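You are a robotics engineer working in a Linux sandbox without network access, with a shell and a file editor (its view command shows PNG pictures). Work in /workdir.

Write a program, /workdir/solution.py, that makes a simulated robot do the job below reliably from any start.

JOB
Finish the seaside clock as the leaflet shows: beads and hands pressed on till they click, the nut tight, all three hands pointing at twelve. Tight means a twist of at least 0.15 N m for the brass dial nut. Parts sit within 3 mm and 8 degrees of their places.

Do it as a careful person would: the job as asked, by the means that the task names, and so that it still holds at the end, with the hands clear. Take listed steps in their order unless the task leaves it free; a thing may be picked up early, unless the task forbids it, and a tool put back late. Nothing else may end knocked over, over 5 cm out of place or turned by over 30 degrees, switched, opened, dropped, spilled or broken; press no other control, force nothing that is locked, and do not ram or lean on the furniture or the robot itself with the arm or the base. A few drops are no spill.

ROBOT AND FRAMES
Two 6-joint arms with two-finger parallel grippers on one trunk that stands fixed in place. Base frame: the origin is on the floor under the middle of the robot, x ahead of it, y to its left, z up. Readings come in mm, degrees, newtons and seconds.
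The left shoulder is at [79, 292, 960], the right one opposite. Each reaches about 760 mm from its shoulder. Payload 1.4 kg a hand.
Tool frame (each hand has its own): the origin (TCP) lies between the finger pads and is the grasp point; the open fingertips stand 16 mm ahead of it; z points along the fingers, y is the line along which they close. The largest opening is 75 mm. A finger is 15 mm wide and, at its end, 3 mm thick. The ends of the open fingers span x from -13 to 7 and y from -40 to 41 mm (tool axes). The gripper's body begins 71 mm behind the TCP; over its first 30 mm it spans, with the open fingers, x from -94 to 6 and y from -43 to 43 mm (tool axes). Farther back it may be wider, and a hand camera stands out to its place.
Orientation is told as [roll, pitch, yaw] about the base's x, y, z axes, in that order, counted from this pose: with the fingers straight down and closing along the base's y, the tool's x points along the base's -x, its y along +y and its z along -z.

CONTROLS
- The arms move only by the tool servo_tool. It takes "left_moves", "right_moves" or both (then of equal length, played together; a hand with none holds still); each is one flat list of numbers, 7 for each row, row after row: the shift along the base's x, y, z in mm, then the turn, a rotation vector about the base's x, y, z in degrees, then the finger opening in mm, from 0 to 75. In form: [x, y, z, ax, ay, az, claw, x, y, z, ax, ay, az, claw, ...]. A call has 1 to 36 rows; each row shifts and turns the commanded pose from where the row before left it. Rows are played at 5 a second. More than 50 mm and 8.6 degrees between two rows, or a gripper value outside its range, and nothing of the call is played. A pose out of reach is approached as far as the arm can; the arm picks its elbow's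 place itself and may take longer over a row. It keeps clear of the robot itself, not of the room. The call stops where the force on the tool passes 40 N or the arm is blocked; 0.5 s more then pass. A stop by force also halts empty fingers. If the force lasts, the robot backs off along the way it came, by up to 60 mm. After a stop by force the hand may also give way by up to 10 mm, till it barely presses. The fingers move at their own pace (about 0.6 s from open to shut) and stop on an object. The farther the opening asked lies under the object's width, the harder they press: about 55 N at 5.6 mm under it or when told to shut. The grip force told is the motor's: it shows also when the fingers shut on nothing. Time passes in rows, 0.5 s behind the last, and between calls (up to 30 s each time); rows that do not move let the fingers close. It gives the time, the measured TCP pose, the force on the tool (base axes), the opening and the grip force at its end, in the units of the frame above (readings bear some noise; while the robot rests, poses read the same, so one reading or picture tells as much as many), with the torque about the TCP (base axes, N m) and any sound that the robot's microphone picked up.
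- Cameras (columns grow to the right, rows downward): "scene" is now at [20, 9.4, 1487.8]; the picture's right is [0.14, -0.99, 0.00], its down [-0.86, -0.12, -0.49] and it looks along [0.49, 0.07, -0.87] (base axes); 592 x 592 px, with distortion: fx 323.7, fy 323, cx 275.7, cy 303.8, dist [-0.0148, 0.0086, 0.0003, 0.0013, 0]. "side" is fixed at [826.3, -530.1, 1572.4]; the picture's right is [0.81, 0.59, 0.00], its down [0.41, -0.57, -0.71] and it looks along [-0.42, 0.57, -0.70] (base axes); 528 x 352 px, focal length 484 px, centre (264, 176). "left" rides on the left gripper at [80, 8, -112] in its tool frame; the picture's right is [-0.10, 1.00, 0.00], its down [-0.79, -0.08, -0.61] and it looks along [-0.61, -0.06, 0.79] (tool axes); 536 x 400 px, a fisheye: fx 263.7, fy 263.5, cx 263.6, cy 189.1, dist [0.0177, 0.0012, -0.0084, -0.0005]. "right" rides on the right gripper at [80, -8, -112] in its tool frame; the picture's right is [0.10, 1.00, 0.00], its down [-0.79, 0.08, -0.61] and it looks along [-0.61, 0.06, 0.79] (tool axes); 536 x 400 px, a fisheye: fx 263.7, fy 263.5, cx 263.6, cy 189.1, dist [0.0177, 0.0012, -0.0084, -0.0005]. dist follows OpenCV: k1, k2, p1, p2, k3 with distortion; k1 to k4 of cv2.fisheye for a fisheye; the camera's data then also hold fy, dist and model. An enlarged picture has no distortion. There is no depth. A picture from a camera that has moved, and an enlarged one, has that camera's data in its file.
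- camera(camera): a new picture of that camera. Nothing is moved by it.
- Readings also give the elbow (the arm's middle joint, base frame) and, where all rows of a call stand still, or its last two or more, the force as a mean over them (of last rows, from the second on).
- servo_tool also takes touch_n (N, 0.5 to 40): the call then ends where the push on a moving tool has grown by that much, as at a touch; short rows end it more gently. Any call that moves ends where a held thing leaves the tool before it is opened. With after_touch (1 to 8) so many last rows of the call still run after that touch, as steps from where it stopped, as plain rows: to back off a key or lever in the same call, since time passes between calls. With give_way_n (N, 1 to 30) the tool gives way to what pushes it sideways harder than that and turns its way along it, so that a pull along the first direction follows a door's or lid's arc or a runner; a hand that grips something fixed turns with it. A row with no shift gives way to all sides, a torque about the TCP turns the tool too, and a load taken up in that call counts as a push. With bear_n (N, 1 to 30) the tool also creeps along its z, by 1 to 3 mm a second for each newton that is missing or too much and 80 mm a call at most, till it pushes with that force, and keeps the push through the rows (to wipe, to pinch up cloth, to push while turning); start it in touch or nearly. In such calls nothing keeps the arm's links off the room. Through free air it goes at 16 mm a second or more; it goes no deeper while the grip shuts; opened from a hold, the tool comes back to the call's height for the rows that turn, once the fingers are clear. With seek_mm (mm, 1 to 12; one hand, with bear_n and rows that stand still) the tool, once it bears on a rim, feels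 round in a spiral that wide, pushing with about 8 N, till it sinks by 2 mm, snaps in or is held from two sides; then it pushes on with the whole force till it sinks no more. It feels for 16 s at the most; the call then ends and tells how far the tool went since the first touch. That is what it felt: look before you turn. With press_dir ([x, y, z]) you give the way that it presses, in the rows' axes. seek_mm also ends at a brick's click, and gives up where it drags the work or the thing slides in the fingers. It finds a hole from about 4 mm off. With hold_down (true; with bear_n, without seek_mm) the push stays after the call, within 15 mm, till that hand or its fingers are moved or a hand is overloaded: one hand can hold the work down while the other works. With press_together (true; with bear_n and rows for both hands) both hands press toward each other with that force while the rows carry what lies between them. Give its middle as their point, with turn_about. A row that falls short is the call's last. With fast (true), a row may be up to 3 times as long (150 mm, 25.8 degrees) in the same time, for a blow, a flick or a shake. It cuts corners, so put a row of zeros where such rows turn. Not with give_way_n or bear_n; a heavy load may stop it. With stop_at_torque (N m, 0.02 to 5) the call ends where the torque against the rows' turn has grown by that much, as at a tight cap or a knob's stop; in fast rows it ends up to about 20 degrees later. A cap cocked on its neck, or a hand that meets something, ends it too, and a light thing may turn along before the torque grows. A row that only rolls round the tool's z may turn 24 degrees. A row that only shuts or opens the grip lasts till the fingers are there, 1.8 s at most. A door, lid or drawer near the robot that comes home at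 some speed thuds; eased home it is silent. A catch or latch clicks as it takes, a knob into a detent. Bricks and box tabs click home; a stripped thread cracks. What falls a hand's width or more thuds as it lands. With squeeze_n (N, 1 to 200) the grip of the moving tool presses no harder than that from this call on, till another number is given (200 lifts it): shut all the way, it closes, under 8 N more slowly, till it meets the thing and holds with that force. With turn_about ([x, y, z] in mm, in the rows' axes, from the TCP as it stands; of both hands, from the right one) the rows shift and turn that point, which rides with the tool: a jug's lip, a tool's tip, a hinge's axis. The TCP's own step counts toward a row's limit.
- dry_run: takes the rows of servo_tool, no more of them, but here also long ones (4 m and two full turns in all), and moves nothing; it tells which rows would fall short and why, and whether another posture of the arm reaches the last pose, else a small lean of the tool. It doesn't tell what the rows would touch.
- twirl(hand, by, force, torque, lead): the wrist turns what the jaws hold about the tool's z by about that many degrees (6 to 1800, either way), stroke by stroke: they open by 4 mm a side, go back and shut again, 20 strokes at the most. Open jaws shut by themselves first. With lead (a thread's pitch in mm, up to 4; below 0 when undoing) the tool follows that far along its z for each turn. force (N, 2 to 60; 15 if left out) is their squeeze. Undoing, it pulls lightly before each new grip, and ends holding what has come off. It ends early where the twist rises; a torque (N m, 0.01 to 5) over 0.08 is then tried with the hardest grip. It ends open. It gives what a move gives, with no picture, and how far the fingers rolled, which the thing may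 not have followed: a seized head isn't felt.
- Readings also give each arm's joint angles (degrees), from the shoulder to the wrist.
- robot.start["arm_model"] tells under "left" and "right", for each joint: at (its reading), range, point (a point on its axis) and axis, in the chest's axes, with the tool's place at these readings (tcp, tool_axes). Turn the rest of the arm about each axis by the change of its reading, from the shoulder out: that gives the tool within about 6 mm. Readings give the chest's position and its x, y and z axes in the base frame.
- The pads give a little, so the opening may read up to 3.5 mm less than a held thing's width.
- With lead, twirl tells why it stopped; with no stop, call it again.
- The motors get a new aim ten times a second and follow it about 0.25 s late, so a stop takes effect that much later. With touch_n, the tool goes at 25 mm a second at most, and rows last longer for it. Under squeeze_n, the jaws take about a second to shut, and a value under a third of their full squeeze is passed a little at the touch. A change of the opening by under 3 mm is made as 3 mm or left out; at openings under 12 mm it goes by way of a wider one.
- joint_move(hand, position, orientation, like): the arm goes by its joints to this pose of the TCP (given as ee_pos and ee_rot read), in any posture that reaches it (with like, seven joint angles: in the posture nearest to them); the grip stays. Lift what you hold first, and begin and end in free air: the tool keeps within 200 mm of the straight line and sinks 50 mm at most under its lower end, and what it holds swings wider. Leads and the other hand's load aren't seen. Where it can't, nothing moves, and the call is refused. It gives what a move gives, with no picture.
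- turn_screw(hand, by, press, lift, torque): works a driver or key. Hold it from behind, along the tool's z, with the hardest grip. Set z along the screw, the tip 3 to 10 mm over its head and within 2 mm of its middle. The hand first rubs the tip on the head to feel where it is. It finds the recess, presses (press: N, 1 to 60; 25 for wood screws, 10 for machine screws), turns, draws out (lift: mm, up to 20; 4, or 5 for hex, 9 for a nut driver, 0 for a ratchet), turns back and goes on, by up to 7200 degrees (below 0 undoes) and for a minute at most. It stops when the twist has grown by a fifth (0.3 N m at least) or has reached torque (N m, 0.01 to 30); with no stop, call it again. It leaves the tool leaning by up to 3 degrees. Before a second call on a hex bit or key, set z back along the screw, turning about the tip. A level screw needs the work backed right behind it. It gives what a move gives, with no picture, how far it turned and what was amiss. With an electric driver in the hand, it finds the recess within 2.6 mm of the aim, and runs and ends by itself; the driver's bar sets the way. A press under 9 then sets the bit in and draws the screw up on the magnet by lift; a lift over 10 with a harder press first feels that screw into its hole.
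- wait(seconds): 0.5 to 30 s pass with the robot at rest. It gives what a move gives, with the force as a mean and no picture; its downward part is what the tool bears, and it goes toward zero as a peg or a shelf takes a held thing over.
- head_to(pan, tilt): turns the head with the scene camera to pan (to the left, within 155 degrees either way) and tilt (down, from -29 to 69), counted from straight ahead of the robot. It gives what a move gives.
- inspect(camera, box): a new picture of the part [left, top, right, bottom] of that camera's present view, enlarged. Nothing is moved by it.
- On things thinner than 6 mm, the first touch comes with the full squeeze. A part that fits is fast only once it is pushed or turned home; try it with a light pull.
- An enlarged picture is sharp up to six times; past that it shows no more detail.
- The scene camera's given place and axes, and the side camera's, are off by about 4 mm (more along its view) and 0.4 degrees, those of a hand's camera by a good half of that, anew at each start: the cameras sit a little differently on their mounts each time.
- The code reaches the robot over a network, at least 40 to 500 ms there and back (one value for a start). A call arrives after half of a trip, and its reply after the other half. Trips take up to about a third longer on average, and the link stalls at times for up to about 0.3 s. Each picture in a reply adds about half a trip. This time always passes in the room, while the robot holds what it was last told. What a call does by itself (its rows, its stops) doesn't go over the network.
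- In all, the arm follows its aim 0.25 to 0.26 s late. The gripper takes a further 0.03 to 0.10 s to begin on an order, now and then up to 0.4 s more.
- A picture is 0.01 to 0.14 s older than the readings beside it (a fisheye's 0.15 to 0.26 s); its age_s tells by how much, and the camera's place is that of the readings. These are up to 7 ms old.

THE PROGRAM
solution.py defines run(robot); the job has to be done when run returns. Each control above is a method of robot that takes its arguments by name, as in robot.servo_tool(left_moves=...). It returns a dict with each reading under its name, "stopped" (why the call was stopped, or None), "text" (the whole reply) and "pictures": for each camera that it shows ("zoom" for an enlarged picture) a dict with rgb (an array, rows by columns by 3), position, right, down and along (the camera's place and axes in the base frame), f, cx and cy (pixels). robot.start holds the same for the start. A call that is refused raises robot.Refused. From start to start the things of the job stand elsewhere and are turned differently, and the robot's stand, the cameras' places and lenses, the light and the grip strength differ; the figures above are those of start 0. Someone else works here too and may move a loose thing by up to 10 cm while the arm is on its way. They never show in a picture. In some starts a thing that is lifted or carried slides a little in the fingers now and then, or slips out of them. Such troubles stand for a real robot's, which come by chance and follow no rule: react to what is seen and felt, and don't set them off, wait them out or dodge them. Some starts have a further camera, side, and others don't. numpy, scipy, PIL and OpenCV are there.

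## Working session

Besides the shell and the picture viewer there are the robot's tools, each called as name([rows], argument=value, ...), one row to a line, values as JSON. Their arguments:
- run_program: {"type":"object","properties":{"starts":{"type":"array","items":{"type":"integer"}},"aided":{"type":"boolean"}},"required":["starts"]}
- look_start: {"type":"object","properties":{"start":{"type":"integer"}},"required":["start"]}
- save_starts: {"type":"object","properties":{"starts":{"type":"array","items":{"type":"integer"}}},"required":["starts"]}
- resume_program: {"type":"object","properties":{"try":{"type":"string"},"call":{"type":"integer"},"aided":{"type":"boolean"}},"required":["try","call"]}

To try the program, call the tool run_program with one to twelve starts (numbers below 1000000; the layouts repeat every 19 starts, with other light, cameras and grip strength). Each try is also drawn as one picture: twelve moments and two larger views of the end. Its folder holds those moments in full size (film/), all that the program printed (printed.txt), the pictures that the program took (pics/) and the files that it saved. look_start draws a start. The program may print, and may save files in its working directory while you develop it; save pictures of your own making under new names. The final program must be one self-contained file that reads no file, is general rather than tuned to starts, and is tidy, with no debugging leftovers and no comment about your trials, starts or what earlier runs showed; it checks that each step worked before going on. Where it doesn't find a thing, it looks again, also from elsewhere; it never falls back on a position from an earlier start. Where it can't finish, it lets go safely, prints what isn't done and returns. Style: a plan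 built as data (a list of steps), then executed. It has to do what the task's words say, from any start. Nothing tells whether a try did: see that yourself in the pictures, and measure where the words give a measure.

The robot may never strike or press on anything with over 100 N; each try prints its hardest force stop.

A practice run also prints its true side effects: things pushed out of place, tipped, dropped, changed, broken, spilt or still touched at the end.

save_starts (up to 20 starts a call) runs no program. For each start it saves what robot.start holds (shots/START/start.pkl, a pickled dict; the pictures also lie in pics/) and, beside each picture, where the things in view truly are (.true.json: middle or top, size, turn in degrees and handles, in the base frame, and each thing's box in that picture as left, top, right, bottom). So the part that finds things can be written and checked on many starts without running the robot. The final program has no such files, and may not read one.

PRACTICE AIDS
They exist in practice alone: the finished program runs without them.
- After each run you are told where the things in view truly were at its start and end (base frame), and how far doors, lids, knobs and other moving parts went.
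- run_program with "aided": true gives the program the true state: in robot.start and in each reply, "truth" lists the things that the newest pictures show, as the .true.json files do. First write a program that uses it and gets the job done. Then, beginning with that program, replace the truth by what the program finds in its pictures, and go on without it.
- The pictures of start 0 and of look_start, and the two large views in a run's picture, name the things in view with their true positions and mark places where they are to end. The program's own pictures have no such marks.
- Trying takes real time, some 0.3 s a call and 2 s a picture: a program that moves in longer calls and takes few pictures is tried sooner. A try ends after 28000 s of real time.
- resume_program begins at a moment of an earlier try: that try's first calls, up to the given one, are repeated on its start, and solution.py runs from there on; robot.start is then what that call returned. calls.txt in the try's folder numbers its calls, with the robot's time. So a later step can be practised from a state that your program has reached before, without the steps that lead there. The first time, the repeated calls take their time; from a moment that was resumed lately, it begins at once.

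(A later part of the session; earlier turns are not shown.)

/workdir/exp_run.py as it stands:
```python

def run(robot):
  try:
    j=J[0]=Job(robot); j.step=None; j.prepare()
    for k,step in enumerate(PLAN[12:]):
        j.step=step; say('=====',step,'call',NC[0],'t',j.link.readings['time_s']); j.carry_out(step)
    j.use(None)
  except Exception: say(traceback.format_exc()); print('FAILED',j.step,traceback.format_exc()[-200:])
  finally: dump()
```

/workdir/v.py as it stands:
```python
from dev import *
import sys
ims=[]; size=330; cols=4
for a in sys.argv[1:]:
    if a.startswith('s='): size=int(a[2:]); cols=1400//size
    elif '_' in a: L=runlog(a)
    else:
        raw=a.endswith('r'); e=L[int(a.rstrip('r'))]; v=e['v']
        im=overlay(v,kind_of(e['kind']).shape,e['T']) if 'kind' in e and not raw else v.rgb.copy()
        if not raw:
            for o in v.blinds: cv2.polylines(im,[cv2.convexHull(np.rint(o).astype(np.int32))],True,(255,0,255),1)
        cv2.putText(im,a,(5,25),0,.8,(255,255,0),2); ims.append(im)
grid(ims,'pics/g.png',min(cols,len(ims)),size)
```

```bash
cd /workdir && sed -n '/nut on/,/Traceback/p' runs/018_start0/log.txt | tail -9 | cut -c1-130; echo; f=runs/018_start5/log.txt; grep STROKE $f; sed -n '/STROKE/,/hour hand on/p' $f | grep on_post | sed 's/\[/ /' | awk '{printf "%s ",$4}'; echo; grep -E "TQ|STOPPED|HEARD|DIAL" $f | head -6 | cut -c1-130; echo ...; sed -n '/STROKE/,/hour hand on/p' $f | grep -E "TQ|STOPPED|HEARD|DIAL" | tail -28 | cut -c1-170
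```

```text
SCREW call 114
  sight 49 True [-0.1  0.  -0.4  0.   0.   0. ] 
  refit 51 0.35 [-0.  -0.   1.   0.5  0.8  0. ] tool [ 2.1  0.  16.3] w 33.0
 on_post [-0.  -0.  -0.2  0.6  0.8  0. ]
 STROKE left Grip(heading=57.1414802058831, tilt=0, pinch=None) 160
  sight 52 True [ 0.6 -1.2  0.4 -0.3 -0.5  0.1] 
  refit 54 0.27 [ 0.  -0.   0.6 -0.5  0.4  0. ] tool [-1.4  2.2 21.5] w 36.2
 on_post None
Traceback (most recent call last):

 STROKE right Grip(heading=86.74004611002975, tilt=25, pinch=None) 120
-0. -0.2 -0.5 -0.8 -1.1 -1.3 -1.6 -1.8 -2.1 -2.3 -2.6 -2.8 -3.1 -3.4 -3.7 -3.9 -4.2 -4.5 -4.7 -4.8 -4.8 
 TQ start hd 86.3 [0.04, 0.06, -0.02] [-0.4, 0.2, 10.2] [ 0.1  4.   2.7  1.8 -2.  -0.2] 21.2
 TQ leg hd 26.8 [0.04, -0.27, 0.1] [-3.1, -1.9, 5.4] [ 0.2  2.9  2.2  3.4 -0.7 -0.8] 21.2
 TQ leg hd -32.9 [-0.07, 0.0, 0.06] [-4.2, -2.7, 9.4] [ 0.1  4.9  0.5  3.   0.7 -1. ] 21.2
 TQ start hd 87.2 [-0.02, -0.07, -0.03] [1.8, 0.7, 14.1] [ 0.   3.9  3.1  1.8 -2.  -0.2] 22.4
 TQ leg hd 27.6 [-0.16, -0.01, 0.07] [0.1, 0.3, 10.0] [ 0.2  3.   2.   4.3 -0.8 -0.5] 22.4
 TQ leg hd -32.4 [0.02, 0.02, 0.07] [-3.7, -3.1, 9.8] [ 0.2  4.6  0.8  3.   0.8 -0.4] 22.4
...
 TQ leg hd 27.2 [-0.12, 0.0, 0.05] [1.0, 0.8, 9.5] [ 0.3  3.3  1.4  4.7 -0.8 -0.8] 22.4
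 TQ leg hd -32.7 [-0.17, 0.14, 0.04] [-4.9, -2.8, 11.8] [ 0.2  4.8  0.6  3.1  0.6 -1. ] 22.4
 TQ start hd 87.1 [0.07, -0.11, -0.03] [-1.5, 0.4, 10.9] [ 0.1  4.2  2.7  2.2 -2.1 -0.4] 22.4
 TQ leg hd 27.1 [-0.02, -0.03, 0.01] [2.9, 2.2, 8.8] [ 0.3  2.8  2.6  3.7 -0.8 -0.5] 22.4
 TQ leg hd -33.0 [0.0, 0.03, -0.01] [1.9, 1.6, 10.4] [ 0.3  4.3  1.5  2.3  0.6 -0.2] 22.4
 TQ start hd 86.4 [0.04, -0.11, 0.01] [-5.1, -1.6, 10.0] [ 0.1  4.3  2.2  2.4 -1.9 -0.2] 21.2
 TQ leg hd 26.4 [0.03, -0.09, 0.09] [0.7, -0.9, 8.5] [ 0.1  2.9  2.3  3.7 -0.4 -0.2] 21.2
 TQ leg hd -33.4 [-0.02, 0.02, 0.01] [-5.1, -4.6, 10.4] [ 0.   3.9  2.5  1.5  1.  -0.3] 21.2
 TQ start hd 85.8 [-0.04, 0.08, 0.01] [3.3, 1.1, 11.5] [ 0.   3.9  3.3  1.9 -2.  -0.4] 22.4
 STOPPED stopped in row 12 (right hand): the torque grew by the amount asked; the commanded pose is now the measured one
 TQ stop hd 54.7 [0.12, 0.0, 0.02] [-2.3, -1.6, 1.0] [0. 0. 0. 0. 0. 0.] 22.4
 TQ rest hd 54.5 [0.05, -0.04, 0.05] [-1.7, -2.0, 0.7] [-0.   0.1 -0.1  0.1  0.1  0.1] 22.4
 TQ pressed hd 54.7 [0.02, 0.04, 0.07] [2.4, 0.7, 11.9] [-0.1  4.3  2.7  3.9 -1.2 -0.1] 22.4
 TQ more hd 54.1 [0.02, 0.03, 0.29] [3.9, 0.7, 10.2] [ 0.1  3.4  2.1  3.7 -1.4 -1.7] 22.4
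 TQ more hd 52.7 [0.0, 0.05, 0.37] [-3.3, -3.2, 8.3] [-0.   3.4  1.7  3.1 -1.3 -2.3] 22.4
 TQ more hd 50.7 [0.0, 0.06, 0.45] [4.7, 1.6, 9.8] [-0.1  3.4  2.   3.9 -1.2 -2.4] 22.8
 TQ more hd 48.6 [-0.03, -0.05, 0.41] [-2.6, -2.5, 11.4] [-0.1  4.4  1.8  3.6 -1.4 -2.3] 22.8
 TQ more hd 46.6 [-0.01, -0.03, 0.37] [-1.6, -1.5, 8.2] [ 0.1  3.3  2.1  3.9 -1.3 -2.2] 22.8
 TQ more hd 44.3 [0.03, 0.03, 0.34] [-3.0, -2.9, 10.5] [ 0.1  4.2  2.3  3.3 -1.3 -1.9] 22.8
 TQ more hd 42.0 [0.02, 0.07, 0.29] [4.7, 0.7, 9.7] [ 0.1  3.   2.8  3.5 -1.  -1.6] 22.8
 TQ more hd 40.0 [0.02, 0.07, 0.27] [4.4, 1.1, 9.1] [ 0.1  3.   2.8  3.5 -1.2 -1.6] 22.8
 TQ more hd 37.3 [0.06, -0.05, 0.16] [-1.6, -1.2, 6.8] [ 0.1  3.3  2.1  4.2 -0.8 -0.9] 22.4
 TQ more hd 35.1 [0.02, -0.07, 0.17] [-3.2, -2.4, 10.4] [ 0.   4.2  2.   3.9 -0.6 -0.8] 22.4
 TQ more hd 32.8 [0.01, 0.04, 0.1] [2.3, 1.2, 9.0] [ 0.   3.1  2.6  3.8 -0.7 -0.4] 22.4
 TQ more hd 30.7 [0.02, -0.11, 0.07] [-3.1, -2.3, 5.9] [ 0.2  2.9  1.8  4.1 -0.6 -0.2] 22.0
 TQ more hd 28.6 [0.06, 0.04, -0.01] [3.0, 0.8, 10.2] [ 0.1  3.   2.6  3.6 -0.5 -0.1] 21.6
 TQ more hd 25.9 [0.05, 0.04, -0.04] [-1.4, -1.2, 9.0] [ 0.2  2.8  1.8  3.4 -0.3  0.5] 21.6
 TQ more hd 24.5 [0.06, 0.01, -0.01] [0.7, -0.3, 7.6] [ 0.1  2.9  1.8  3.4 -0.2 -0. ] 21.2
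```

```bash
cd /workdir && sed -n '/hour hand on/,/Traceback/p' runs/018_start5/log.txt | grep -v -E "sight|settle|press 0" | sed 's/  */ /g' | cut -c1-140
```

```text
===== the hour hand on the arbor call 416 t 746.3
find hour hand s0.47 lean0 hd-1 [542.8 241.9 759. ]
way left cost 3.5 hd -19 tilt 32 pinch None direct 0.4s
 correct 1.9
examine 115 hour hand s0.47 lean0 hd-1 [542.8 241.9 759. ] -> hour hand s0.45 lean0 hd-0 [541.7 243.5 759. ]
refit 116 0.72 [-0. -0.4 -0. 0.1 0.1 -0.5] tool [ 6.2 -0.7 18.2] w 26.8
refit 118 0.58 [0.1 0.2 0. 0.1 0.1 5. ] tool [ 6. -0.1 18. ] w 13.2
THREAD call 428
 refit 121 0.61 [-0.1 0.1 0. 0.2 0.5 -0.5] tool [ 6. -0.1 17.9] w 13.2
 press 3 [ 5.8 -2.9 29.6] [-2.51, 2.06, 3.52]
 refit 125 0.67 [-0.2 0.1 0.1 0.4 0.5 0. ] tool [ 6.2 -0. 17.8] w 13.2
 press 3 [-0.5 -0.2 14.7] [-2.18, 2.18, 1.89]
 refit 129 0.49 [-0.1 -0. 0. 0.3 -0.6 1.5] tool [ 5.6 -0.2 18.7] w 13.2
CLICK call 467
 refit 133 0.58 [-0.2 -0. 0.3 0.8 3.3 3.4] tool [ 7.1 -0.1 19.6] w 25.2
 on_post [-0.2 -0.1 1.3 0.7 3.3 3.4]
 refit 137 0.55 [-0.2 -0.2 0.6 -0.5 2.4 -0.5] tool [ 6.1 -0.5 17.6] w 25.2
 on_post [-0.2 -0.2 1.2 -0.5 2.4 -0.5]
 press 6 [-2.6 -0.4 12.8] [-2.28, 1.54, 6.23]
 press 9 [-3.2 -0.7 11.4] [-0.24, -0.35, 10.57]
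 press 12 [-5. -0.2 9.2] [-2.26, 1.48, 11.97]
 HEARD snap
 press 16 [-6. -0.5 6.8] [-1.31, 0.54, 15.77]
 refit 141 0.58 [-0.1 -0.1 -0.4 0.3 0.1 1. ] tool [ 5.3 0.4 17.7] w 25.2
 on_post [-0.1 -0.1 -0.6 0.3 0.2 1. ]
 refit 145 0.56 [-0.1 -0.1 -0.5 0.4 -0.4 -3.5] tool [13.7 1.4 33. ] w 25.2
on_post [-0.1 -0.1 -0.7 0.4 -0.4 -3.5]
===== the minute hand on the arbor call 499 t 846.3
find minute hand s0.47 lean0 hd-1 [542.1 176.9 759. ]
way left cost 3.4 hd -19 tilt 32 pinch None direct 0.4s
 correct 2.7
examine 147 minute hand s0.47 lean0 hd-1 [542.1 176.9 759. ] -> minute hand s0.40 lean0 hd0 [542. 178. 759.]
refit 148 0.66 [ 1.2 -1.1 0.2 0. -0. -0.5] tool [ 4.3 -0.5 17.8] w 25.2
refit 150 0.53 [ 0.1 0.2 0.1 0. -0. 2. ] tool [ 4.1 -0.3 17.7] w 12.0
THREAD call 511
 refit 153 0.59 [-0.2 0.2 0.2 -0.1 0.4 -0.5] tool [ 4.2 -0.2 17.4] w 12.0
 press 3 [ 0.2 -0.6 20. ] [-3.13, 2.93, 3.23]
 refit 157 0.34 [-0.2 -0.1 0. 0.3 -0.7 0.5] tool [ 4.3 -0.4 17.3] w 12.0
CLICK call 529
 refit 161 0.53 [-0.2 -0. 0.4 0.7 3.8 1.9] tool [ 4.6 -0.2 15.2] w 24.0
 on_post [-0.2 -0. 1.4 0.6 3.8 1.9]
 press 6 [-1.7 0.3 19.6] [-2.69, 1.97, 5.8]
 HEARD snap
 press 9 [-2.6 0.6 17.1] [-3.76, 2.8, 8.51]
 refit 165 0.61 [-0.1 -0.2 0.6 0.2 -0.1 1. ] tool [ 6.2 -0.3 19.5] w 24.0
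 on_post [-0.1 -0.2 -0.4 0.2 -0.1 1. ]
 refit 169 0.66 [-0.1 -0.1 0.1 0.1 -0.1 1.5] tool [15.2 -0.9 37.7] w 24.0
on_post [-0.1 -0.1 -0.5 0.1 -0.1 1.5]
===== the second hand on the arbor call 550 t 904.1
find second hand s0.68 lean0 hd0 [541.4 111.8 759. ]
way left cost 3.5 hd -18 tilt 32 pinch None direct 0.5s
 correct 1.8
examine 171 second hand s0.68 lean0 hd0 [541.4 111.8 759. ] -> second hand s0.57 lean0 hd-0 [541. 112.8 759. ]
refit 172 0.41 [ 1. -0.8 0.1 -0. -0. -0. ] tool [ 4.1 -0.5 18.5] w 24.0
refit 174 0.41 [ 1. -0.4 0.1 -0. -0. 4.5] tool [ 5. -0.1 18.7] w 24.0
refit 176 0.26 [ 0.2 -0.6 0.1 0.1 -0. 0. ] tool [ 5.5 -0.4 18.3] w 11.6
THREAD call 565
 refit 179 0.41 [-0.1 0.2 0. 1.6 -1.6 0. ] tool [ 5.6 -0.3 18.2] w 11.6
 press 3 [ 0.8 -0.9 26.8] [1.31, -1.11, 3.58]
 refit 183 0.11 [-0.3 0.7 -6.2 2.2 -4.1 -2.5] tool [ 9.4 0.4 23.1] w 11.6
Traceback (most recent call last):
```

```bash
cd /workdir && python3 v.py 018_start5 119 134 138 146 166 170 172 179 183r 018_start0 51 54 54r
```

```text
(no output)
```

View /workdir/pics/g.png

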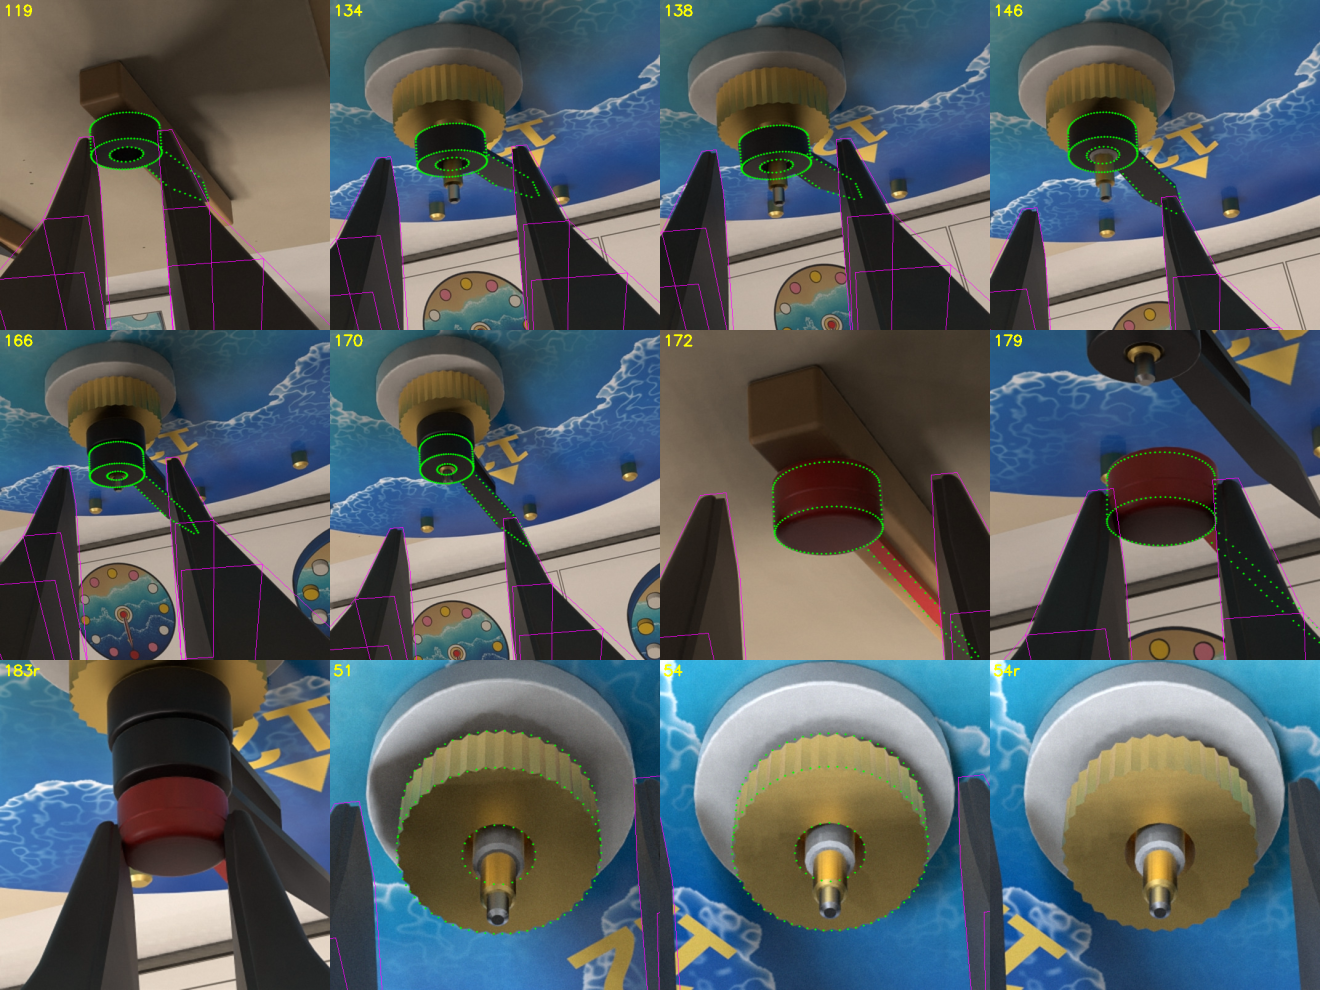

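```bash
cd /workdir && ls && cat build.sh && wc -l src/* exp_run.py && cat src/a_geom.py src/b_view.py
```

```text
S.py
base0.py
build.sh
cal0.pkl
cal15.pkl
cal4.pkl
dev.py
exp_run.py
o1.txt
o2.txt
pics
runs
sheet.py
shots
solution.py
src
start0
t1.py
t2.py
t3.py
t4.py
t5.py
t6.py
t7.py
v.py
cat src/[a-h]_*.py > S.py; cat S.py src/x_exp.py ${1:-exp_run.py} > solution.py; python3 -c "import ast;ast.parse(open('solution.py').read())"
  161 src/a_geom.py
   58 src/b_view.py
  154 src/c_edges.py
  185 src/d_dial.py
  149 src/d_parts.py
  317 src/e_arm.py
  130 src/f_bench.py
  181 src/g_plan.py
  393 src/h_job.py
   57 src/x_exp.py
    9 exp_run.py
 1794 total
"""Finishes the seaside clock: beads, collar, nut and hands, in the order of the leaflet."""
import itertools
from collections import namedtuple
from functools import lru_cache

import cv2
import numpy as np
from scipy import ndimage
from scipy.optimize import least_squares
from scipy.spatial.transform import Rotation

UP = np.array([0.0, 0.0, 1.0])
TOOL_DOWN = np.diag([-1.0, 1.0, -1.0])
HANDS = ("left", "right")


class Trouble(Exception):
    """A step went otherwise than planned."""


class Stopped(Trouble):
    """The robot ended a move early."""


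# ---------------------------------------------------------------- geometry

def turn(vector):
    """Rotation matrix of a rotation vector in degrees."""
    return Rotation.from_rotvec(np.radians(vector)).as_matrix()


def turn_vector(matrix):
    return np.degrees(Rotation.from_matrix(matrix).as_rotvec())


def unit(v):
    return np.asarray(v, float) / max(np.linalg.norm(v), 1e-9)


def wrap(angle):
    return (angle + 180.0) % 360.0 - 180.0


def heading_of(v):
    return float(np.degrees(np.arctan2(v[1], v[0])))


def level(heading):
    return np.array([np.cos(np.radians(heading)), np.sin(np.radians(heading)), 0.0])


def angle_between(a, b):
    return float(np.degrees(np.arccos(np.clip(unit(a) @ unit(b), -1, 1))))


def attitude(heading, tilt):
    """Tool axes with the fingers leaning from straight down by tilt toward heading."""
    return turn([0, 0, heading]) @ turn([0, -tilt, 0]) @ TOOL_DOWN


def swing(a, b):
    """The shortest turn that brings one direction onto another."""
    return turn(unit(np.cross(a, b) + [1e-6, 0, 0]) * angle_between(a, b))


def circle(count):
    angles = np.arange(count) * 2 * np.pi / count
    return np.stack([np.cos(angles), np.sin(angles), 0 * angles], -1)


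def level_distance(a, b):
    return np.linalg.norm((np.asarray(a) - b)[..., :2], axis=-1)


def level_grid(xs, ys, z):
    X, Y = np.meshgrid(xs, ys, indexing="ij")
    return np.stack([X, Y, np.full(X.shape, float(z))], -1)


def pose(position, axes=np.eye(3)):
    T = np.eye(4)
    T[:3, :3], T[:3, 3] = axes, position
    return T


def pinned(point, local, axes):
    """The pose with these axes whose local point lies at the given one."""
    return pose(point - axes @ local, axes)


def inverse(T):
    return pose(-T[:3, :3].T @ T[:3, 3], T[:3, :3].T)


def apply(T, points):
    return np.asarray(points, float) @ T[:3, :3].T + T[:3, 3]


def shifted(T, shift):
    return pose(T[:3, 3] + shift, T[:3, :3])


def difference(goal, now):
    """Shift and rotation vector that lead from one pose to another."""
    return np.r_[goal[:3, 3] - now[:3, 3], turn_vector(goal[:3, :3] @ now[:3, :3].T)]


def stepped(T, step):
    return pose(T[:3, 3] + step[:3], turn(step[3:]) @ T[:3, :3])


# -------------------------------------------------------------- kinematics

SHOULDER = {"left": np.array([60.0, 300.0, 960.0]), "right": np.array([60.0, -300.0, 960.0])}
LINKS = np.array([[0, 0, 0], [20, 0, 0], [0, 0, 264], [245, 0, 60], [0, 0, -74], [0, 0, 0]], float)
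JOINT_AXES = np.array([[0, 0, 1], [0, 1, 0], [0, 1, 0], [0, 1, 0], [1, 0, 0], [0, 0, 1]], float)
JOINT_ZERO = np.array([0, 0, 90, 90, 0, 0], float)
JOINT_LOW = np.array([-148, -88, 2, -88, -88, -118], float)
JOINT_HIGH = np.array([148, 118, 175, 88, 88, 118], float)
FLANGE = pose([-44, 0, -166.3], TOOL_DOWN)


def chain(hand, q):
    """Frames of the six joints and of the tool."""
    T, frames = pose(SHOULDER[hand]), []
    for link, R in zip(LINKS, turn(JOINT_AXES * (q - JOINT_ZERO)[:, None])):
        T = T @ pose(link, R)
        frames.append(T)
    return frames + [T @ FLANGE]


def forward(hand, q):
    return chain(hand, q)[-1]


def joints_for(hand, T):
    """Elbow-up joint angles for a tool pose, and by how many mm the arm is longer than needed."""
    wrist = T @ inverse(FLANGE)
    centre = wrist[:3, 3] - SHOULDER[hand]
    yaw = heading_of(centre)
    back = turn([0, 0, -yaw])
    centre, R = back @ centre, back @ wrist[:3, :3]
    pitch = np.arctan2(R[0, 2], R[2, 2])
    side = -np.arcsin(np.clip(R[1, 2], -1, 1))
    roll = np.arctan2(R[1, 0], R[1, 1])
    x = centre[0] - LINKS[4, 2] * np.sin(pitch) - LINKS[1, 0]
    z = centre[2] - LINKS[4, 2] * np.cos(pitch)
    upper, fore, span = LINKS[2, 2], np.linalg.norm(LINKS[3]), np.hypot(x, z)
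    bend = np.arccos(np.clip((span ** 2 - upper ** 2 - fore ** 2) / (2 * upper * fore), -1, 1))
    shoulder = np.arctan2(x, z) - np.arctan2(fore * np.sin(bend), upper + fore * np.cos(bend))
    elbow = bend - np.arctan2(LINKS[3, 0], LINKS[3, 2])
    q = np.degrees([0, shoulder, elbow, pitch - shoulder - elbow, side, roll]) + JOINT_ZERO
    q[0] = yaw
    return q, upper + fore - span


def radial(hand, point):
    """Heading and level distance of a point from an arm's foot."""
    d = np.asarray(point)[:2] - SHOULDER[hand][:2]
    return heading_of(d), float(np.linalg.norm(d))


# ---------------------------------------------------------------- pictures

class View:
    """A picture with its lens, its camera's pose and the outlines of what is known to block the view."""

    def __init__(self, picture):
        self.rgb = np.asarray(picture["rgb"])[..., :3]
        axes = np.array([picture["right"], picture["down"], picture["along"]], float).T
        self.T = pose(picture["position"], Rotation.from_matrix(axes).as_matrix())
        self.f = np.array([picture["f"], picture.get("fy", picture["f"])], float)
        self.centre = np.array([picture["cx"], picture["cy"]], float)
        self.model = picture.get("model") if picture.get("dist") is not None else None
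        self.dist = np.asarray(picture["dist"], float) if self.model else None
        self.blinds = []

    @property
    def eye(self):
        return self.T[:3, 3]

    def project(self, points, T=None):
        T = self.T if T is None else T
        X = (np.asarray(points, float) - T[:3, 3]) @ T[:3, :3]
        if self.model == "fisheye":
            r = np.maximum(np.hypot(X[..., 0], X[..., 1]), 1e-9)
            a = np.arctan2(r, X[..., 2])
            xy = X[..., :2] * (a * np.polyval(np.r_[self.dist[3::-1], 1], a * a) / r)[..., None]
        else:
            xy = X[..., :2] / np.maximum(X[..., 2:], 1e-3)
            if self.model:
                k1, k2, p1, p2, k3 = self.dist[:5]
                x, y = xy[..., 0], xy[..., 1]
                r2 = np.minimum(x * x + y * y, 4.0)
                gain = 1 + r2 * (k1 + r2 * (k2 + r2 * k3))
                xy = np.stack([x * gain + 2 * p1 * x * y + p2 * (r2 + 2 * x * x),
                               y * gain + p1 * (r2 + 2 * y * y) + 2 * p2 * x * y], -1)
        return xy * self.f + self.centre - 0.5

    def inside(self, uv, margin=0):
        h, w = self.rgb.shape[:2]
        return ((uv[..., 0] >= margin) & (uv[..., 0] <= w - 1 - margin)
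                & (uv[..., 1] >= margin) & (uv[..., 1] <= h - 1 - margin))

    def on_level(self, uv, z):
        """Where pixels of an enlarged picture meet the level plane at height z."""
        xy = (np.asarray(uv, float) + 0.5 - self.centre) / self.f
        rays = np.concatenate([xy, np.ones_like(xy[..., :1])], -1) @ self.T[:3, :3].T
        return self.eye + rays * (z - self.eye[2]) / rays[..., 2:]

    def sample(self, points, image=None, T=None):
        """The picture's values at a two-dimensional array of points in space."""
        uv = self.project(points, T).astype(np.float32)
        image = self.rgb if image is None else image
        return cv2.remap(image, uv[..., 0], uv[..., 1], cv2.INTER_LINEAR, borderMode=cv2.BORDER_REPLICATE)


def blur(image, sigma):
    return cv2.GaussianBlur(np.asarray(image, np.float32), (0, 0), sigma)
```

```bash
cd /workdir && cat src/c_edges.py src/d_dial.py
```

```text
# ------------------------------------------------------------------- edges

class Shape:
    """A round part in its own frame: origin in the middle of its underside, z up its axis, x along its blade."""

    BLADE_Z = 1.0

    def __init__(self, radius, height, bore=0.0, through=True, seam=0.0, chamfer=0.0, dome=0.0, blade=()):
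        self.radius, self.height, self.bore, self.through = radius, height, bore, through
        self.seam, self.chamfer, self.middle = seam, chamfer, UP * height / 2
        self.blade = np.array([(*corner, self.BLADE_Z) for corner in blade]).reshape(-1, 3)
        self.round, self.reversible = not blade, through and not blade
        self.hub = self if self.round else Shape(radius, height, bore, through)
        rim = circle(12) * radius
        self.hull = np.vstack([rim, rim + UP * height, 0.6 * rim + UP * (height + dome), self.blade])

    def drop(self, axes):
        """How far the lowest point lies under the middle."""
        return -((self.hull - self.middle) @ axes[2]).min()

    def marks(self, T, eye):
        """Points that an eye sees: on the wall, on the face's rim and nearer its middle."""
        e, ring = unit(apply(inverse(T), eye)), circle(20)
        wall = ring[ring @ e > 0.2] * self.radius
        face, z = ring[:len(ring) * (abs(e[2]) > 0.2)], UP * self.height * (e[2] > 0)
        groups = (np.vstack([wall + 0.6 * self.middle, wall + 1.4 * self.middle]),
                  face * 0.87 * self.radius + z, face * max(0.47 * self.radius, self.bore + 1.1) + z)
        return [apply(T, points) for points in groups]

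    def edges(self, T, eye, count=48):
        """Points on the edges that an eye sees, and the edges' directions there."""
        e = apply(inverse(T), eye)
        ring = circle(count)
        around = np.cross(UP, ring)
        facing, sparse = ring @ e > self.radius, np.arange(count) % 3 == 0
        above, below = e[2] > self.height, e[2] < 0
        circles = [(self.radius, 0.0, facing | below),
                   (self.radius, self.height - self.chamfer, facing | above),
                   (self.radius - self.chamfer, self.height, np.full(count, above and self.chamfer > 0)),
                   (self.radius, self.seam, facing & sparse & (self.seam > 0)),
                   (self.bore, 0.0, sparse & (below and self.bore > 0)),
                   (self.bore, self.height, sparse & (above and self.bore > 0 and self.through))]
        points = [ring[seen] * radius + z * UP for radius, z, seen in circles]
        ways = [around[seen] for _, _, seen in circles]
        off_axis = np.hypot(e[0], e[1])
        if off_axis > self.radius:
            spread = np.degrees(np.arccos(self.radius / off_axis))
            steps = int(count / 6 * self.height / self.radius * off_axis / np.linalg.norm(e))
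            for side in (-1, 1):
                rise = (np.arange(steps) + 0.5)[:, None] / max(steps, 1) * self.height * UP
                points.append(level(heading_of(e) + side * spread) * self.radius + rise)
                ways.append(np.tile(UP, (steps, 1)))
        for side in (-1, 1):
            corners = self.blade * [1, side, 1]
            for a, b in zip(corners, corners[1:]):
                line = np.linspace(a, b, int(np.linalg.norm(b - a) / 2.5) + 3)[1:-1]
                on_top = line + (e - line) * (self.height - self.BLADE_Z) / max(e[2] - self.BLADE_Z, 1.0)
                line = line[np.hypot(on_top[:, 0], on_top[:, 1]) > self.radius + 0.5]
                points.append(line)
                ways.append(np.tile(unit(b - a), (len(line), 1)))
        return apply(T, np.concatenate(points)), np.concatenate(ways) @ T[:3, :3].T


class Edges:
    """The colour edges of an enlarged picture, scaled to a given number of pixels for each mm at a point."""

    def __init__(self, view, point, density):
        self.view = view
        self.scale = min(1.0, density * np.linalg.norm(point - view.eye) / view.f[0])
        self.density = self.scale * view.f[0] / np.linalg.norm(point - view.eye)
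        size = int(round(view.rgb.shape[1] * self.scale)), int(round(view.rgb.shape[0] * self.scale))
        self.scale = np.array(size) / view.rgb.shape[1::-1]
        image = blur(cv2.resize(np.sqrt(view.rgb.astype(np.float32) + 8), size, interpolation=cv2.INTER_AREA), 0.8)
        gx, gy = cv2.Sobel(image, -1, 1, 0), cv2.Sobel(image, -1, 0, 1)
        self.tensor = np.stack([(gx * gx).sum(-1), (gx * gy).sum(-1), (gy * gy).sum(-1)], -1)
        self.grain = 2.5 * np.median(self.tensor[..., 0] + self.tensor[..., 2]) + 0.25
        self.open = np.ones(self.tensor.shape[:2], np.float32)
        for outline in view.blinds:
            cv2.fillConvexPoly(self.open, cv2.convexHull(np.rint(outline * self.scale).astype(np.int32)), 0.0)
        self.tensor *= self.open[..., None]
        self.maps = None

    def pixels(self, points):
        return (self.view.project(points) + 0.5) * self.scale - 0.5

    def normals(self, points, ways):
        uv = self.pixels(points)
        along = self.pixels(points + 0.1 * ways) - uv
        return uv, along[:, ::-1] * [1, -1] / (np.linalg.norm(along, axis=1, keepdims=True) + 1e-9)

    def strength(self, tensor, nx, ny):
        """How well the edges agree with a direction across them: 1 at best, 0 by chance."""
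        across = tensor[..., 0] * nx * nx + 2 * tensor[..., 1] * nx * ny + tensor[..., 2] * ny * ny
        whole = tensor[..., 0] + tensor[..., 2]
        return ((across / (whole + 1e-6)) ** 4 - 0.27) / 0.73 * whole / (whole + self.grain)

    @staticmethod
    def read(image, uv):
        uv = uv.astype(np.float32)
        return cv2.remap(image, uv[..., 0], uv[..., 1], cv2.INTER_LINEAR, borderMode=cv2.BORDER_CONSTANT)

    def score(self, shape, T):
        """How well a part's edges show, in the direction in which they show least."""
        uv, n = self.normals(*shape.edges(T, self.view.eye))
        due = (n.T * np.maximum(self.read(self.open, uv[None])[0], 0.1)) @ n
        shown = (n.T * self.strength(self.read(self.tensor, uv[None])[0], *n.T)) @ n
        return float(np.linalg.eigvals(np.linalg.solve(due + 0.5 * np.eye(2), shown)).real.min())

    def search(self, shape, T, reach):
        """The best place for a part within reach of T, moved across the line of sight: its score and pose."""
        if self.maps is None:
            angles = np.arange(12) * np.pi / 12
            self.maps = [blur(self.strength(self.tensor, np.cos(a), np.sin(a)), 0.7) for a in angles]
        uv, n = self.normals(*shape.edges(T, self.view.eye))
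        bins = np.rint(np.arctan2(n[:, 1], n[:, 0]) * 12 / np.pi).astype(int) % 12
        span = int(reach * self.density) + 1
        h, w = self.tensor.shape[:2]
        total = np.zeros((2 * span + 1,) * 2, np.float32)
        shares = np.sum(n @ np.linalg.inv(n.T @ n + 0.5 * np.eye(2)) * n, 1).astype(np.float32) / 2
        for (u, v), k, share in zip(np.rint(uv).astype(int) - span, bins, shares):
            block = share * self.maps[k][max(v, 0):max(v + 2 * span + 1, 0), max(u, 0):max(u + 2 * span + 1, 0)]
            total[max(-v, 0):max(-v, 0) + block.shape[0], max(-u, 0):max(-u, 0) + block.shape[1]] += block
        v, u = np.unravel_index(np.argmax(total), total.shape)
        depth = (T[:3, 3] - self.view.eye) @ self.view.T[:3, 2]
        shift = self.view.T[:3, :2] @ ((np.array([u, v]) - span) / self.scale / self.view.f * depth)
        return float(total[v, u]), shifted(T, shift)

    def refine(self, shape, T, doubt, widths=(1.0, 0.7, 0.5, 0.35, 0.25, 0.2)):
        """Fit a part's edges. doubt maps six free numbers of spread one to its shift and turn."""
        start, x = T, np.zeros(doubt.shape[1])
        centre = pose(shape.middle)

        def placed(x):
            return stepped(start @ centre, doubt @ x) @ inverse(centre)

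        for width in widths:
            T = placed(x)
            points, ways = shape.edges(T, self.view.eye, 96)
            uv, n = self.normals(points, ways)
            sigma = max(width * self.density, 1.0)
            t = np.linspace(-2.5, 2.5, 31) * sigma
            tensor = self.read(self.tensor, uv[:, None] + n[:, None] * t[:, None])
            fit = np.maximum(self.strength(tensor, n[:, :1], n[:, 1:]), 0)
            weight = fit ** 2 * np.sqrt(tensor[..., 0] + tensor[..., 2]) * np.exp(-0.5 * (t / sigma) ** 2)
            offset = (weight * t).sum(1) / (weight.sum(1) + 1e-9)
            trust = (fit * weight).sum(1) / (weight.sum(1) + 1e-9) / (1 + (offset / sigma) ** 2)
            local = apply(inverse(T), points)
            J = np.stack([((self.pixels(apply(placed(x + 0.01 * e), local)) - uv) * n).sum(1) / 0.01
                          for e in np.eye(len(x))], -1)
            weighted = J.T * trust / (0.4 * self.density) ** 2
            x = x + np.linalg.solve(weighted @ J + np.eye(len(x)), weighted @ (1.2 * offset) - x)
        return placed(x)


# -------------------------------------------------------------------- dial

DIAL_Z = 773.4
DIAL_RADIUS = 95.0
PIN_CIRCLE, PIN_HEIGHT = 77.0, 5.0
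PIN = Shape(2.5, PIN_HEIGHT, chamfer=0.9)
RIM = Shape(DIAL_RADIUS, 0.1)
PRINT_STEP = 0.4


def pin_foot(hour):
    """A pin's foot in the dial's frame: x toward twelve, z up, origin on the face."""
    return level(-30.0 * hour) * PIN_CIRCLE


def peak(score):
    """Place of the largest value of a map, to a fraction of a cell, or None at its border."""
    i, j = np.unravel_index(np.argmax(score), score.shape)
    if not (0 < i < score.shape[0] - 1 and 0 < j < score.shape[1] - 1):
        return None
    lines = (score[i - 1:i + 2, j], score[i, j - 1:j + 2])
    return np.array([i, j]) + [0.5 * (a - c) / min(a - 2 * b + c, -1e-9) for a, b, c in lines]


def spot_dial(view):
    """Rough middle of the dial in a wide picture."""
    grid = level_grid(np.arange(150, 800, 3.0), np.arange(-450, 500, 3.0), DIAL_Z)
    rgb = view.sample(grid).astype(float)
    labels, count = ndimage.label(ndimage.binary_closing(rgb[..., 2] > 1.25 * rgb[..., 0] + 20))
    for k in np.argsort(-np.bincount(labels.ravel())[1:])[:4]:
        points = grid[labels == k + 1][:, :2].astype(np.float32)
        centre, radius = cv2.minEnclosingCircle(points)
        if abs(radius - DIAL_RADIUS) < 12 and len(points) * 9 > 0.55 * np.pi * radius ** 2:
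            return np.r_[centre, DIAL_Z]
    return None


class Dial:
    """The dial's place, and its print as the mark by which a camera finds its own pose."""

    SPAN = np.arange(-96, 96.01, PRINT_STEP)
    PATCH = 16

    def __init__(self, view, rough):
        self.T = self._find_pins(view, rough)
        self.grid = level_grid(self.SPAN, self.SPAN, 0)
        face = view.sample(apply(self.T, self.grid))
        self.print, self.colours = self._detail(face), blur(face, 2.0)
        self.patches = self._choose_patches(view)

    @property
    def centre(self):
        return self.T[:3, 3]

    @property
    def heading(self):
        return heading_of(self.T[:3, 0])

    @staticmethod
    def _find_pins(view, rough):
        """The dial's pose from its ring of pins; the ring also corrects the pose of the view."""
        coarse, fine = Edges(view, rough, 0.8), Edges(view, rough, 10)
        rim = coarse.refine(RIM, pose(rough), 10 * np.eye(6)[:, :3], (5, 4, 3, 2, 1.5, 1))[:3, 3]
        centre = view.on_level(view.project(rim), DIAL_Z)
        view.T = shifted(view.T, centre - rim)
        grid = level_grid(centre[0] + Dial.SPAN, centre[1] + Dial.SPAN, DIAL_Z)
        rgb, radius = view.sample(grid), level_distance(grid, centre)
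        sand = (radius > 60) & (radius < 88) & (rgb[..., 0] > rgb[..., 2])
        if not sand.any():
            raise Trouble("the dial's beach is not in view")

        def ring_at(heading):
            return [fine.search(PIN, pose(centre + turn([0, 0, heading]) @ pin_foot(h)), 1.6) for h in range(12)]

        headings = heading_of(centre - grid[sand].mean(0)) + np.arange(-14, 14.1, 1.0)
        twelve = max(headings, key=lambda heading: sum(score for score, _ in ring_at(heading)))
        found, model = [], []
        for hour, (_, T) in enumerate(ring_at(twelve)):
            T = fine.refine(PIN, fine.search(PIN, T, 1.5)[1], np.eye(6)[:, :2], (0.3,) * 5)
            if fine.score(PIN, T) > 0.3:
                found.append(T[:3, 3])
                model.append(pin_foot(hour))
        if len(found) < 9:
            raise Trouble("the dial's pins are not all in view")
        pixels, first = view.project(found), view.T.copy()

        def misfit(x):
            lean = turn([x[4], x[5], 0])
            view.T = pose(centre + x[3] * lean @ (first[:3, 3] - centre), lean @ first[:3, :3])
            ring = centre + [x[0], x[1], 0] + np.array(model) @ turn([0, 0, x[2]]).T
            return np.r_[(ring - view.on_level(pixels, DIAL_Z))[:, :2].ravel() / 0.1, x[4:] / 0.4]

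        x = least_squares(misfit, [0, 0, twelve, 1, 0, 0], loss="soft_l1").x
        if np.median(np.abs(misfit(x))) > 3:
            raise Trouble("the dial's pins do not form a ring")
        return pose(centre + [x[0], x[1], 0], turn([0, 0, x[2]]))

    @staticmethod
    def _detail(rgb):
        grey = rgb.astype(np.float32) @ np.float32([0.65, 0.35, 0.0])
        return blur(grey, 1.0) - blur(grey, 5.0)

    def _choose_patches(self, view):
        eye = apply(inverse(self.T), view.eye)
        free = np.linalg.norm(self.grid, axis=-1) < 92
        for foot, height, radius in [(np.zeros(3), 36, 7)] + [(pin_foot(h), 7, 4.5) for h in range(12)]:
            for z in np.linspace(0, height, 10):
                shadow = eye + (foot + z * UP - eye) * eye[2] / (eye[2] - z)
                free &= np.linalg.norm(self.grid - shadow, axis=-1) > radius
        size = 2 * self.PATCH + 1
        corner = np.sqrt(np.maximum(cv2.cornerMinEigenVal(self.print, size - 8, 3), 0))
        free = ndimage.minimum_filter(free, size - 6)
        good = free & (corner > 0.12 * np.percentile(corner[free], 95))
        cells = range(self.PATCH + 2, len(self.SPAN) - self.PATCH - 2, 15)
        return [(i, j) for i in cells for j in cells if good[i, j]]

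    def follow(self, view, rough):
        """Find the dial again by its print, wherever it has got to; tells whether that worked."""
        before, coarse = self.T, self.grid[::4, ::4]
        known = self.colours[40:-40:4, 40:-40:4]
        source, tried = blur(view.rgb, 1.5), []
        for heading in np.arange(-180, 180, 3.0):
            T = pose(rough, turn([0, 0, heading]))
            score = cv2.matchTemplate(view.sample(apply(T, coarse), source), known, cv2.TM_CCOEFF_NORMED)
            offset = (np.array(np.unravel_index(np.argmax(score), score.shape)) - 10) * 4 * PRINT_STEP
            tried.append((score.max(), T @ pose([*offset, 0])))
        self.T = max(tried, key=lambda entry: entry[0])[1]
        for reach in (6.0, 2.0):
            points, places = self._matches(view, view.T, reach)
            M = None if points is None else cv2.estimateAffinePartial2D(
                np.float32(points[:, :2]), np.float32(places[:, :2]), ransacReprojThreshold=0.8)[0]
            if M is None:
                self.T = before
                return False
            self.T = pose([*M @ [*self.T[:2, 3], 1], DIAL_Z], turn([0, 0, self.heading + heading_of(M[:, 0])]))
        return True

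    def _matches(self, view, T, reach):
        """Points of the print, and the pixels at which the picture shows them."""
        n, pad = self.PATCH, int(reach / PRINT_STEP)
        span = self.SPAN[0] + np.arange(-pad, len(self.SPAN) + pad) * PRINT_STEP
        grid = apply(self.T, level_grid(span, span, 0))
        density = view.f[0] * PRINT_STEP / np.linalg.norm(T[:3, 3] - self.T[:3, 3])
        source = blur(view.rgb, 0.35 * density) if density > 1.5 else view.rgb
        seen = self._detail(view.sample(grid, source, T))
        inside = view.inside(view.project(grid, T), 2)
        points, places = [], []
        for i, j in self.patches:
            if not inside[i + pad, j + pad]:
                continue
            score = cv2.matchTemplate(seen[i - n:i + n + 2 * pad + 1, j - n:j + n + 2 * pad + 1],
                                      self.print[i - n:i + n + 1, j - n:j + n + 1], cv2.TM_CCOEFF_NORMED)
            at = peak(score)
            if at is not None and score.max() > 0.55:
                points.append(self.grid[i, j])
                places.append(self.grid[i, j] + np.r_[at - pad, 0] * PRINT_STEP)
        if len(points) < 8:
            return None, None
        return apply(self.T, points), apply(self.T, places)

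    def locate(self, view, guess, reach=8.0):
        """The true pose of the camera that took a picture of the dial, or None."""
        T = guess
        for stage, search in enumerate((reach, 3.0, 1.6)):
            points, places = self._matches(view, T, search)
            if points is None:
                return None
            _, keep = cv2.findHomography(points[:, :2], places[:, :2], cv2.RANSAC, 1.2 if stage == 0 else 0.6)
            if keep is None or keep.sum() < 18:
                return None
            keep = keep.ravel() > 0
            points, rays = points[keep], (places[keep] - T[:3, 3]) @ T[:3, :3]

            def misfit(step):
                S = stepped(T, step)
                out = rays @ S[:3, :3].T
                hit = S[:3, 3] + out * (DIAL_Z - S[2, 3]) / out[:, 2:]
                return np.r_[(hit - points)[:, :2].ravel() / 0.15, difference(S, guess) / ([30] * 3 + [6] * 3)]

            fit = least_squares(misfit, np.zeros(6), loss="soft_l1", diff_step=None, x_scale=[1] * 3 + [0.3] * 3)
            T = stepped(T, fit.x)
        return T
```

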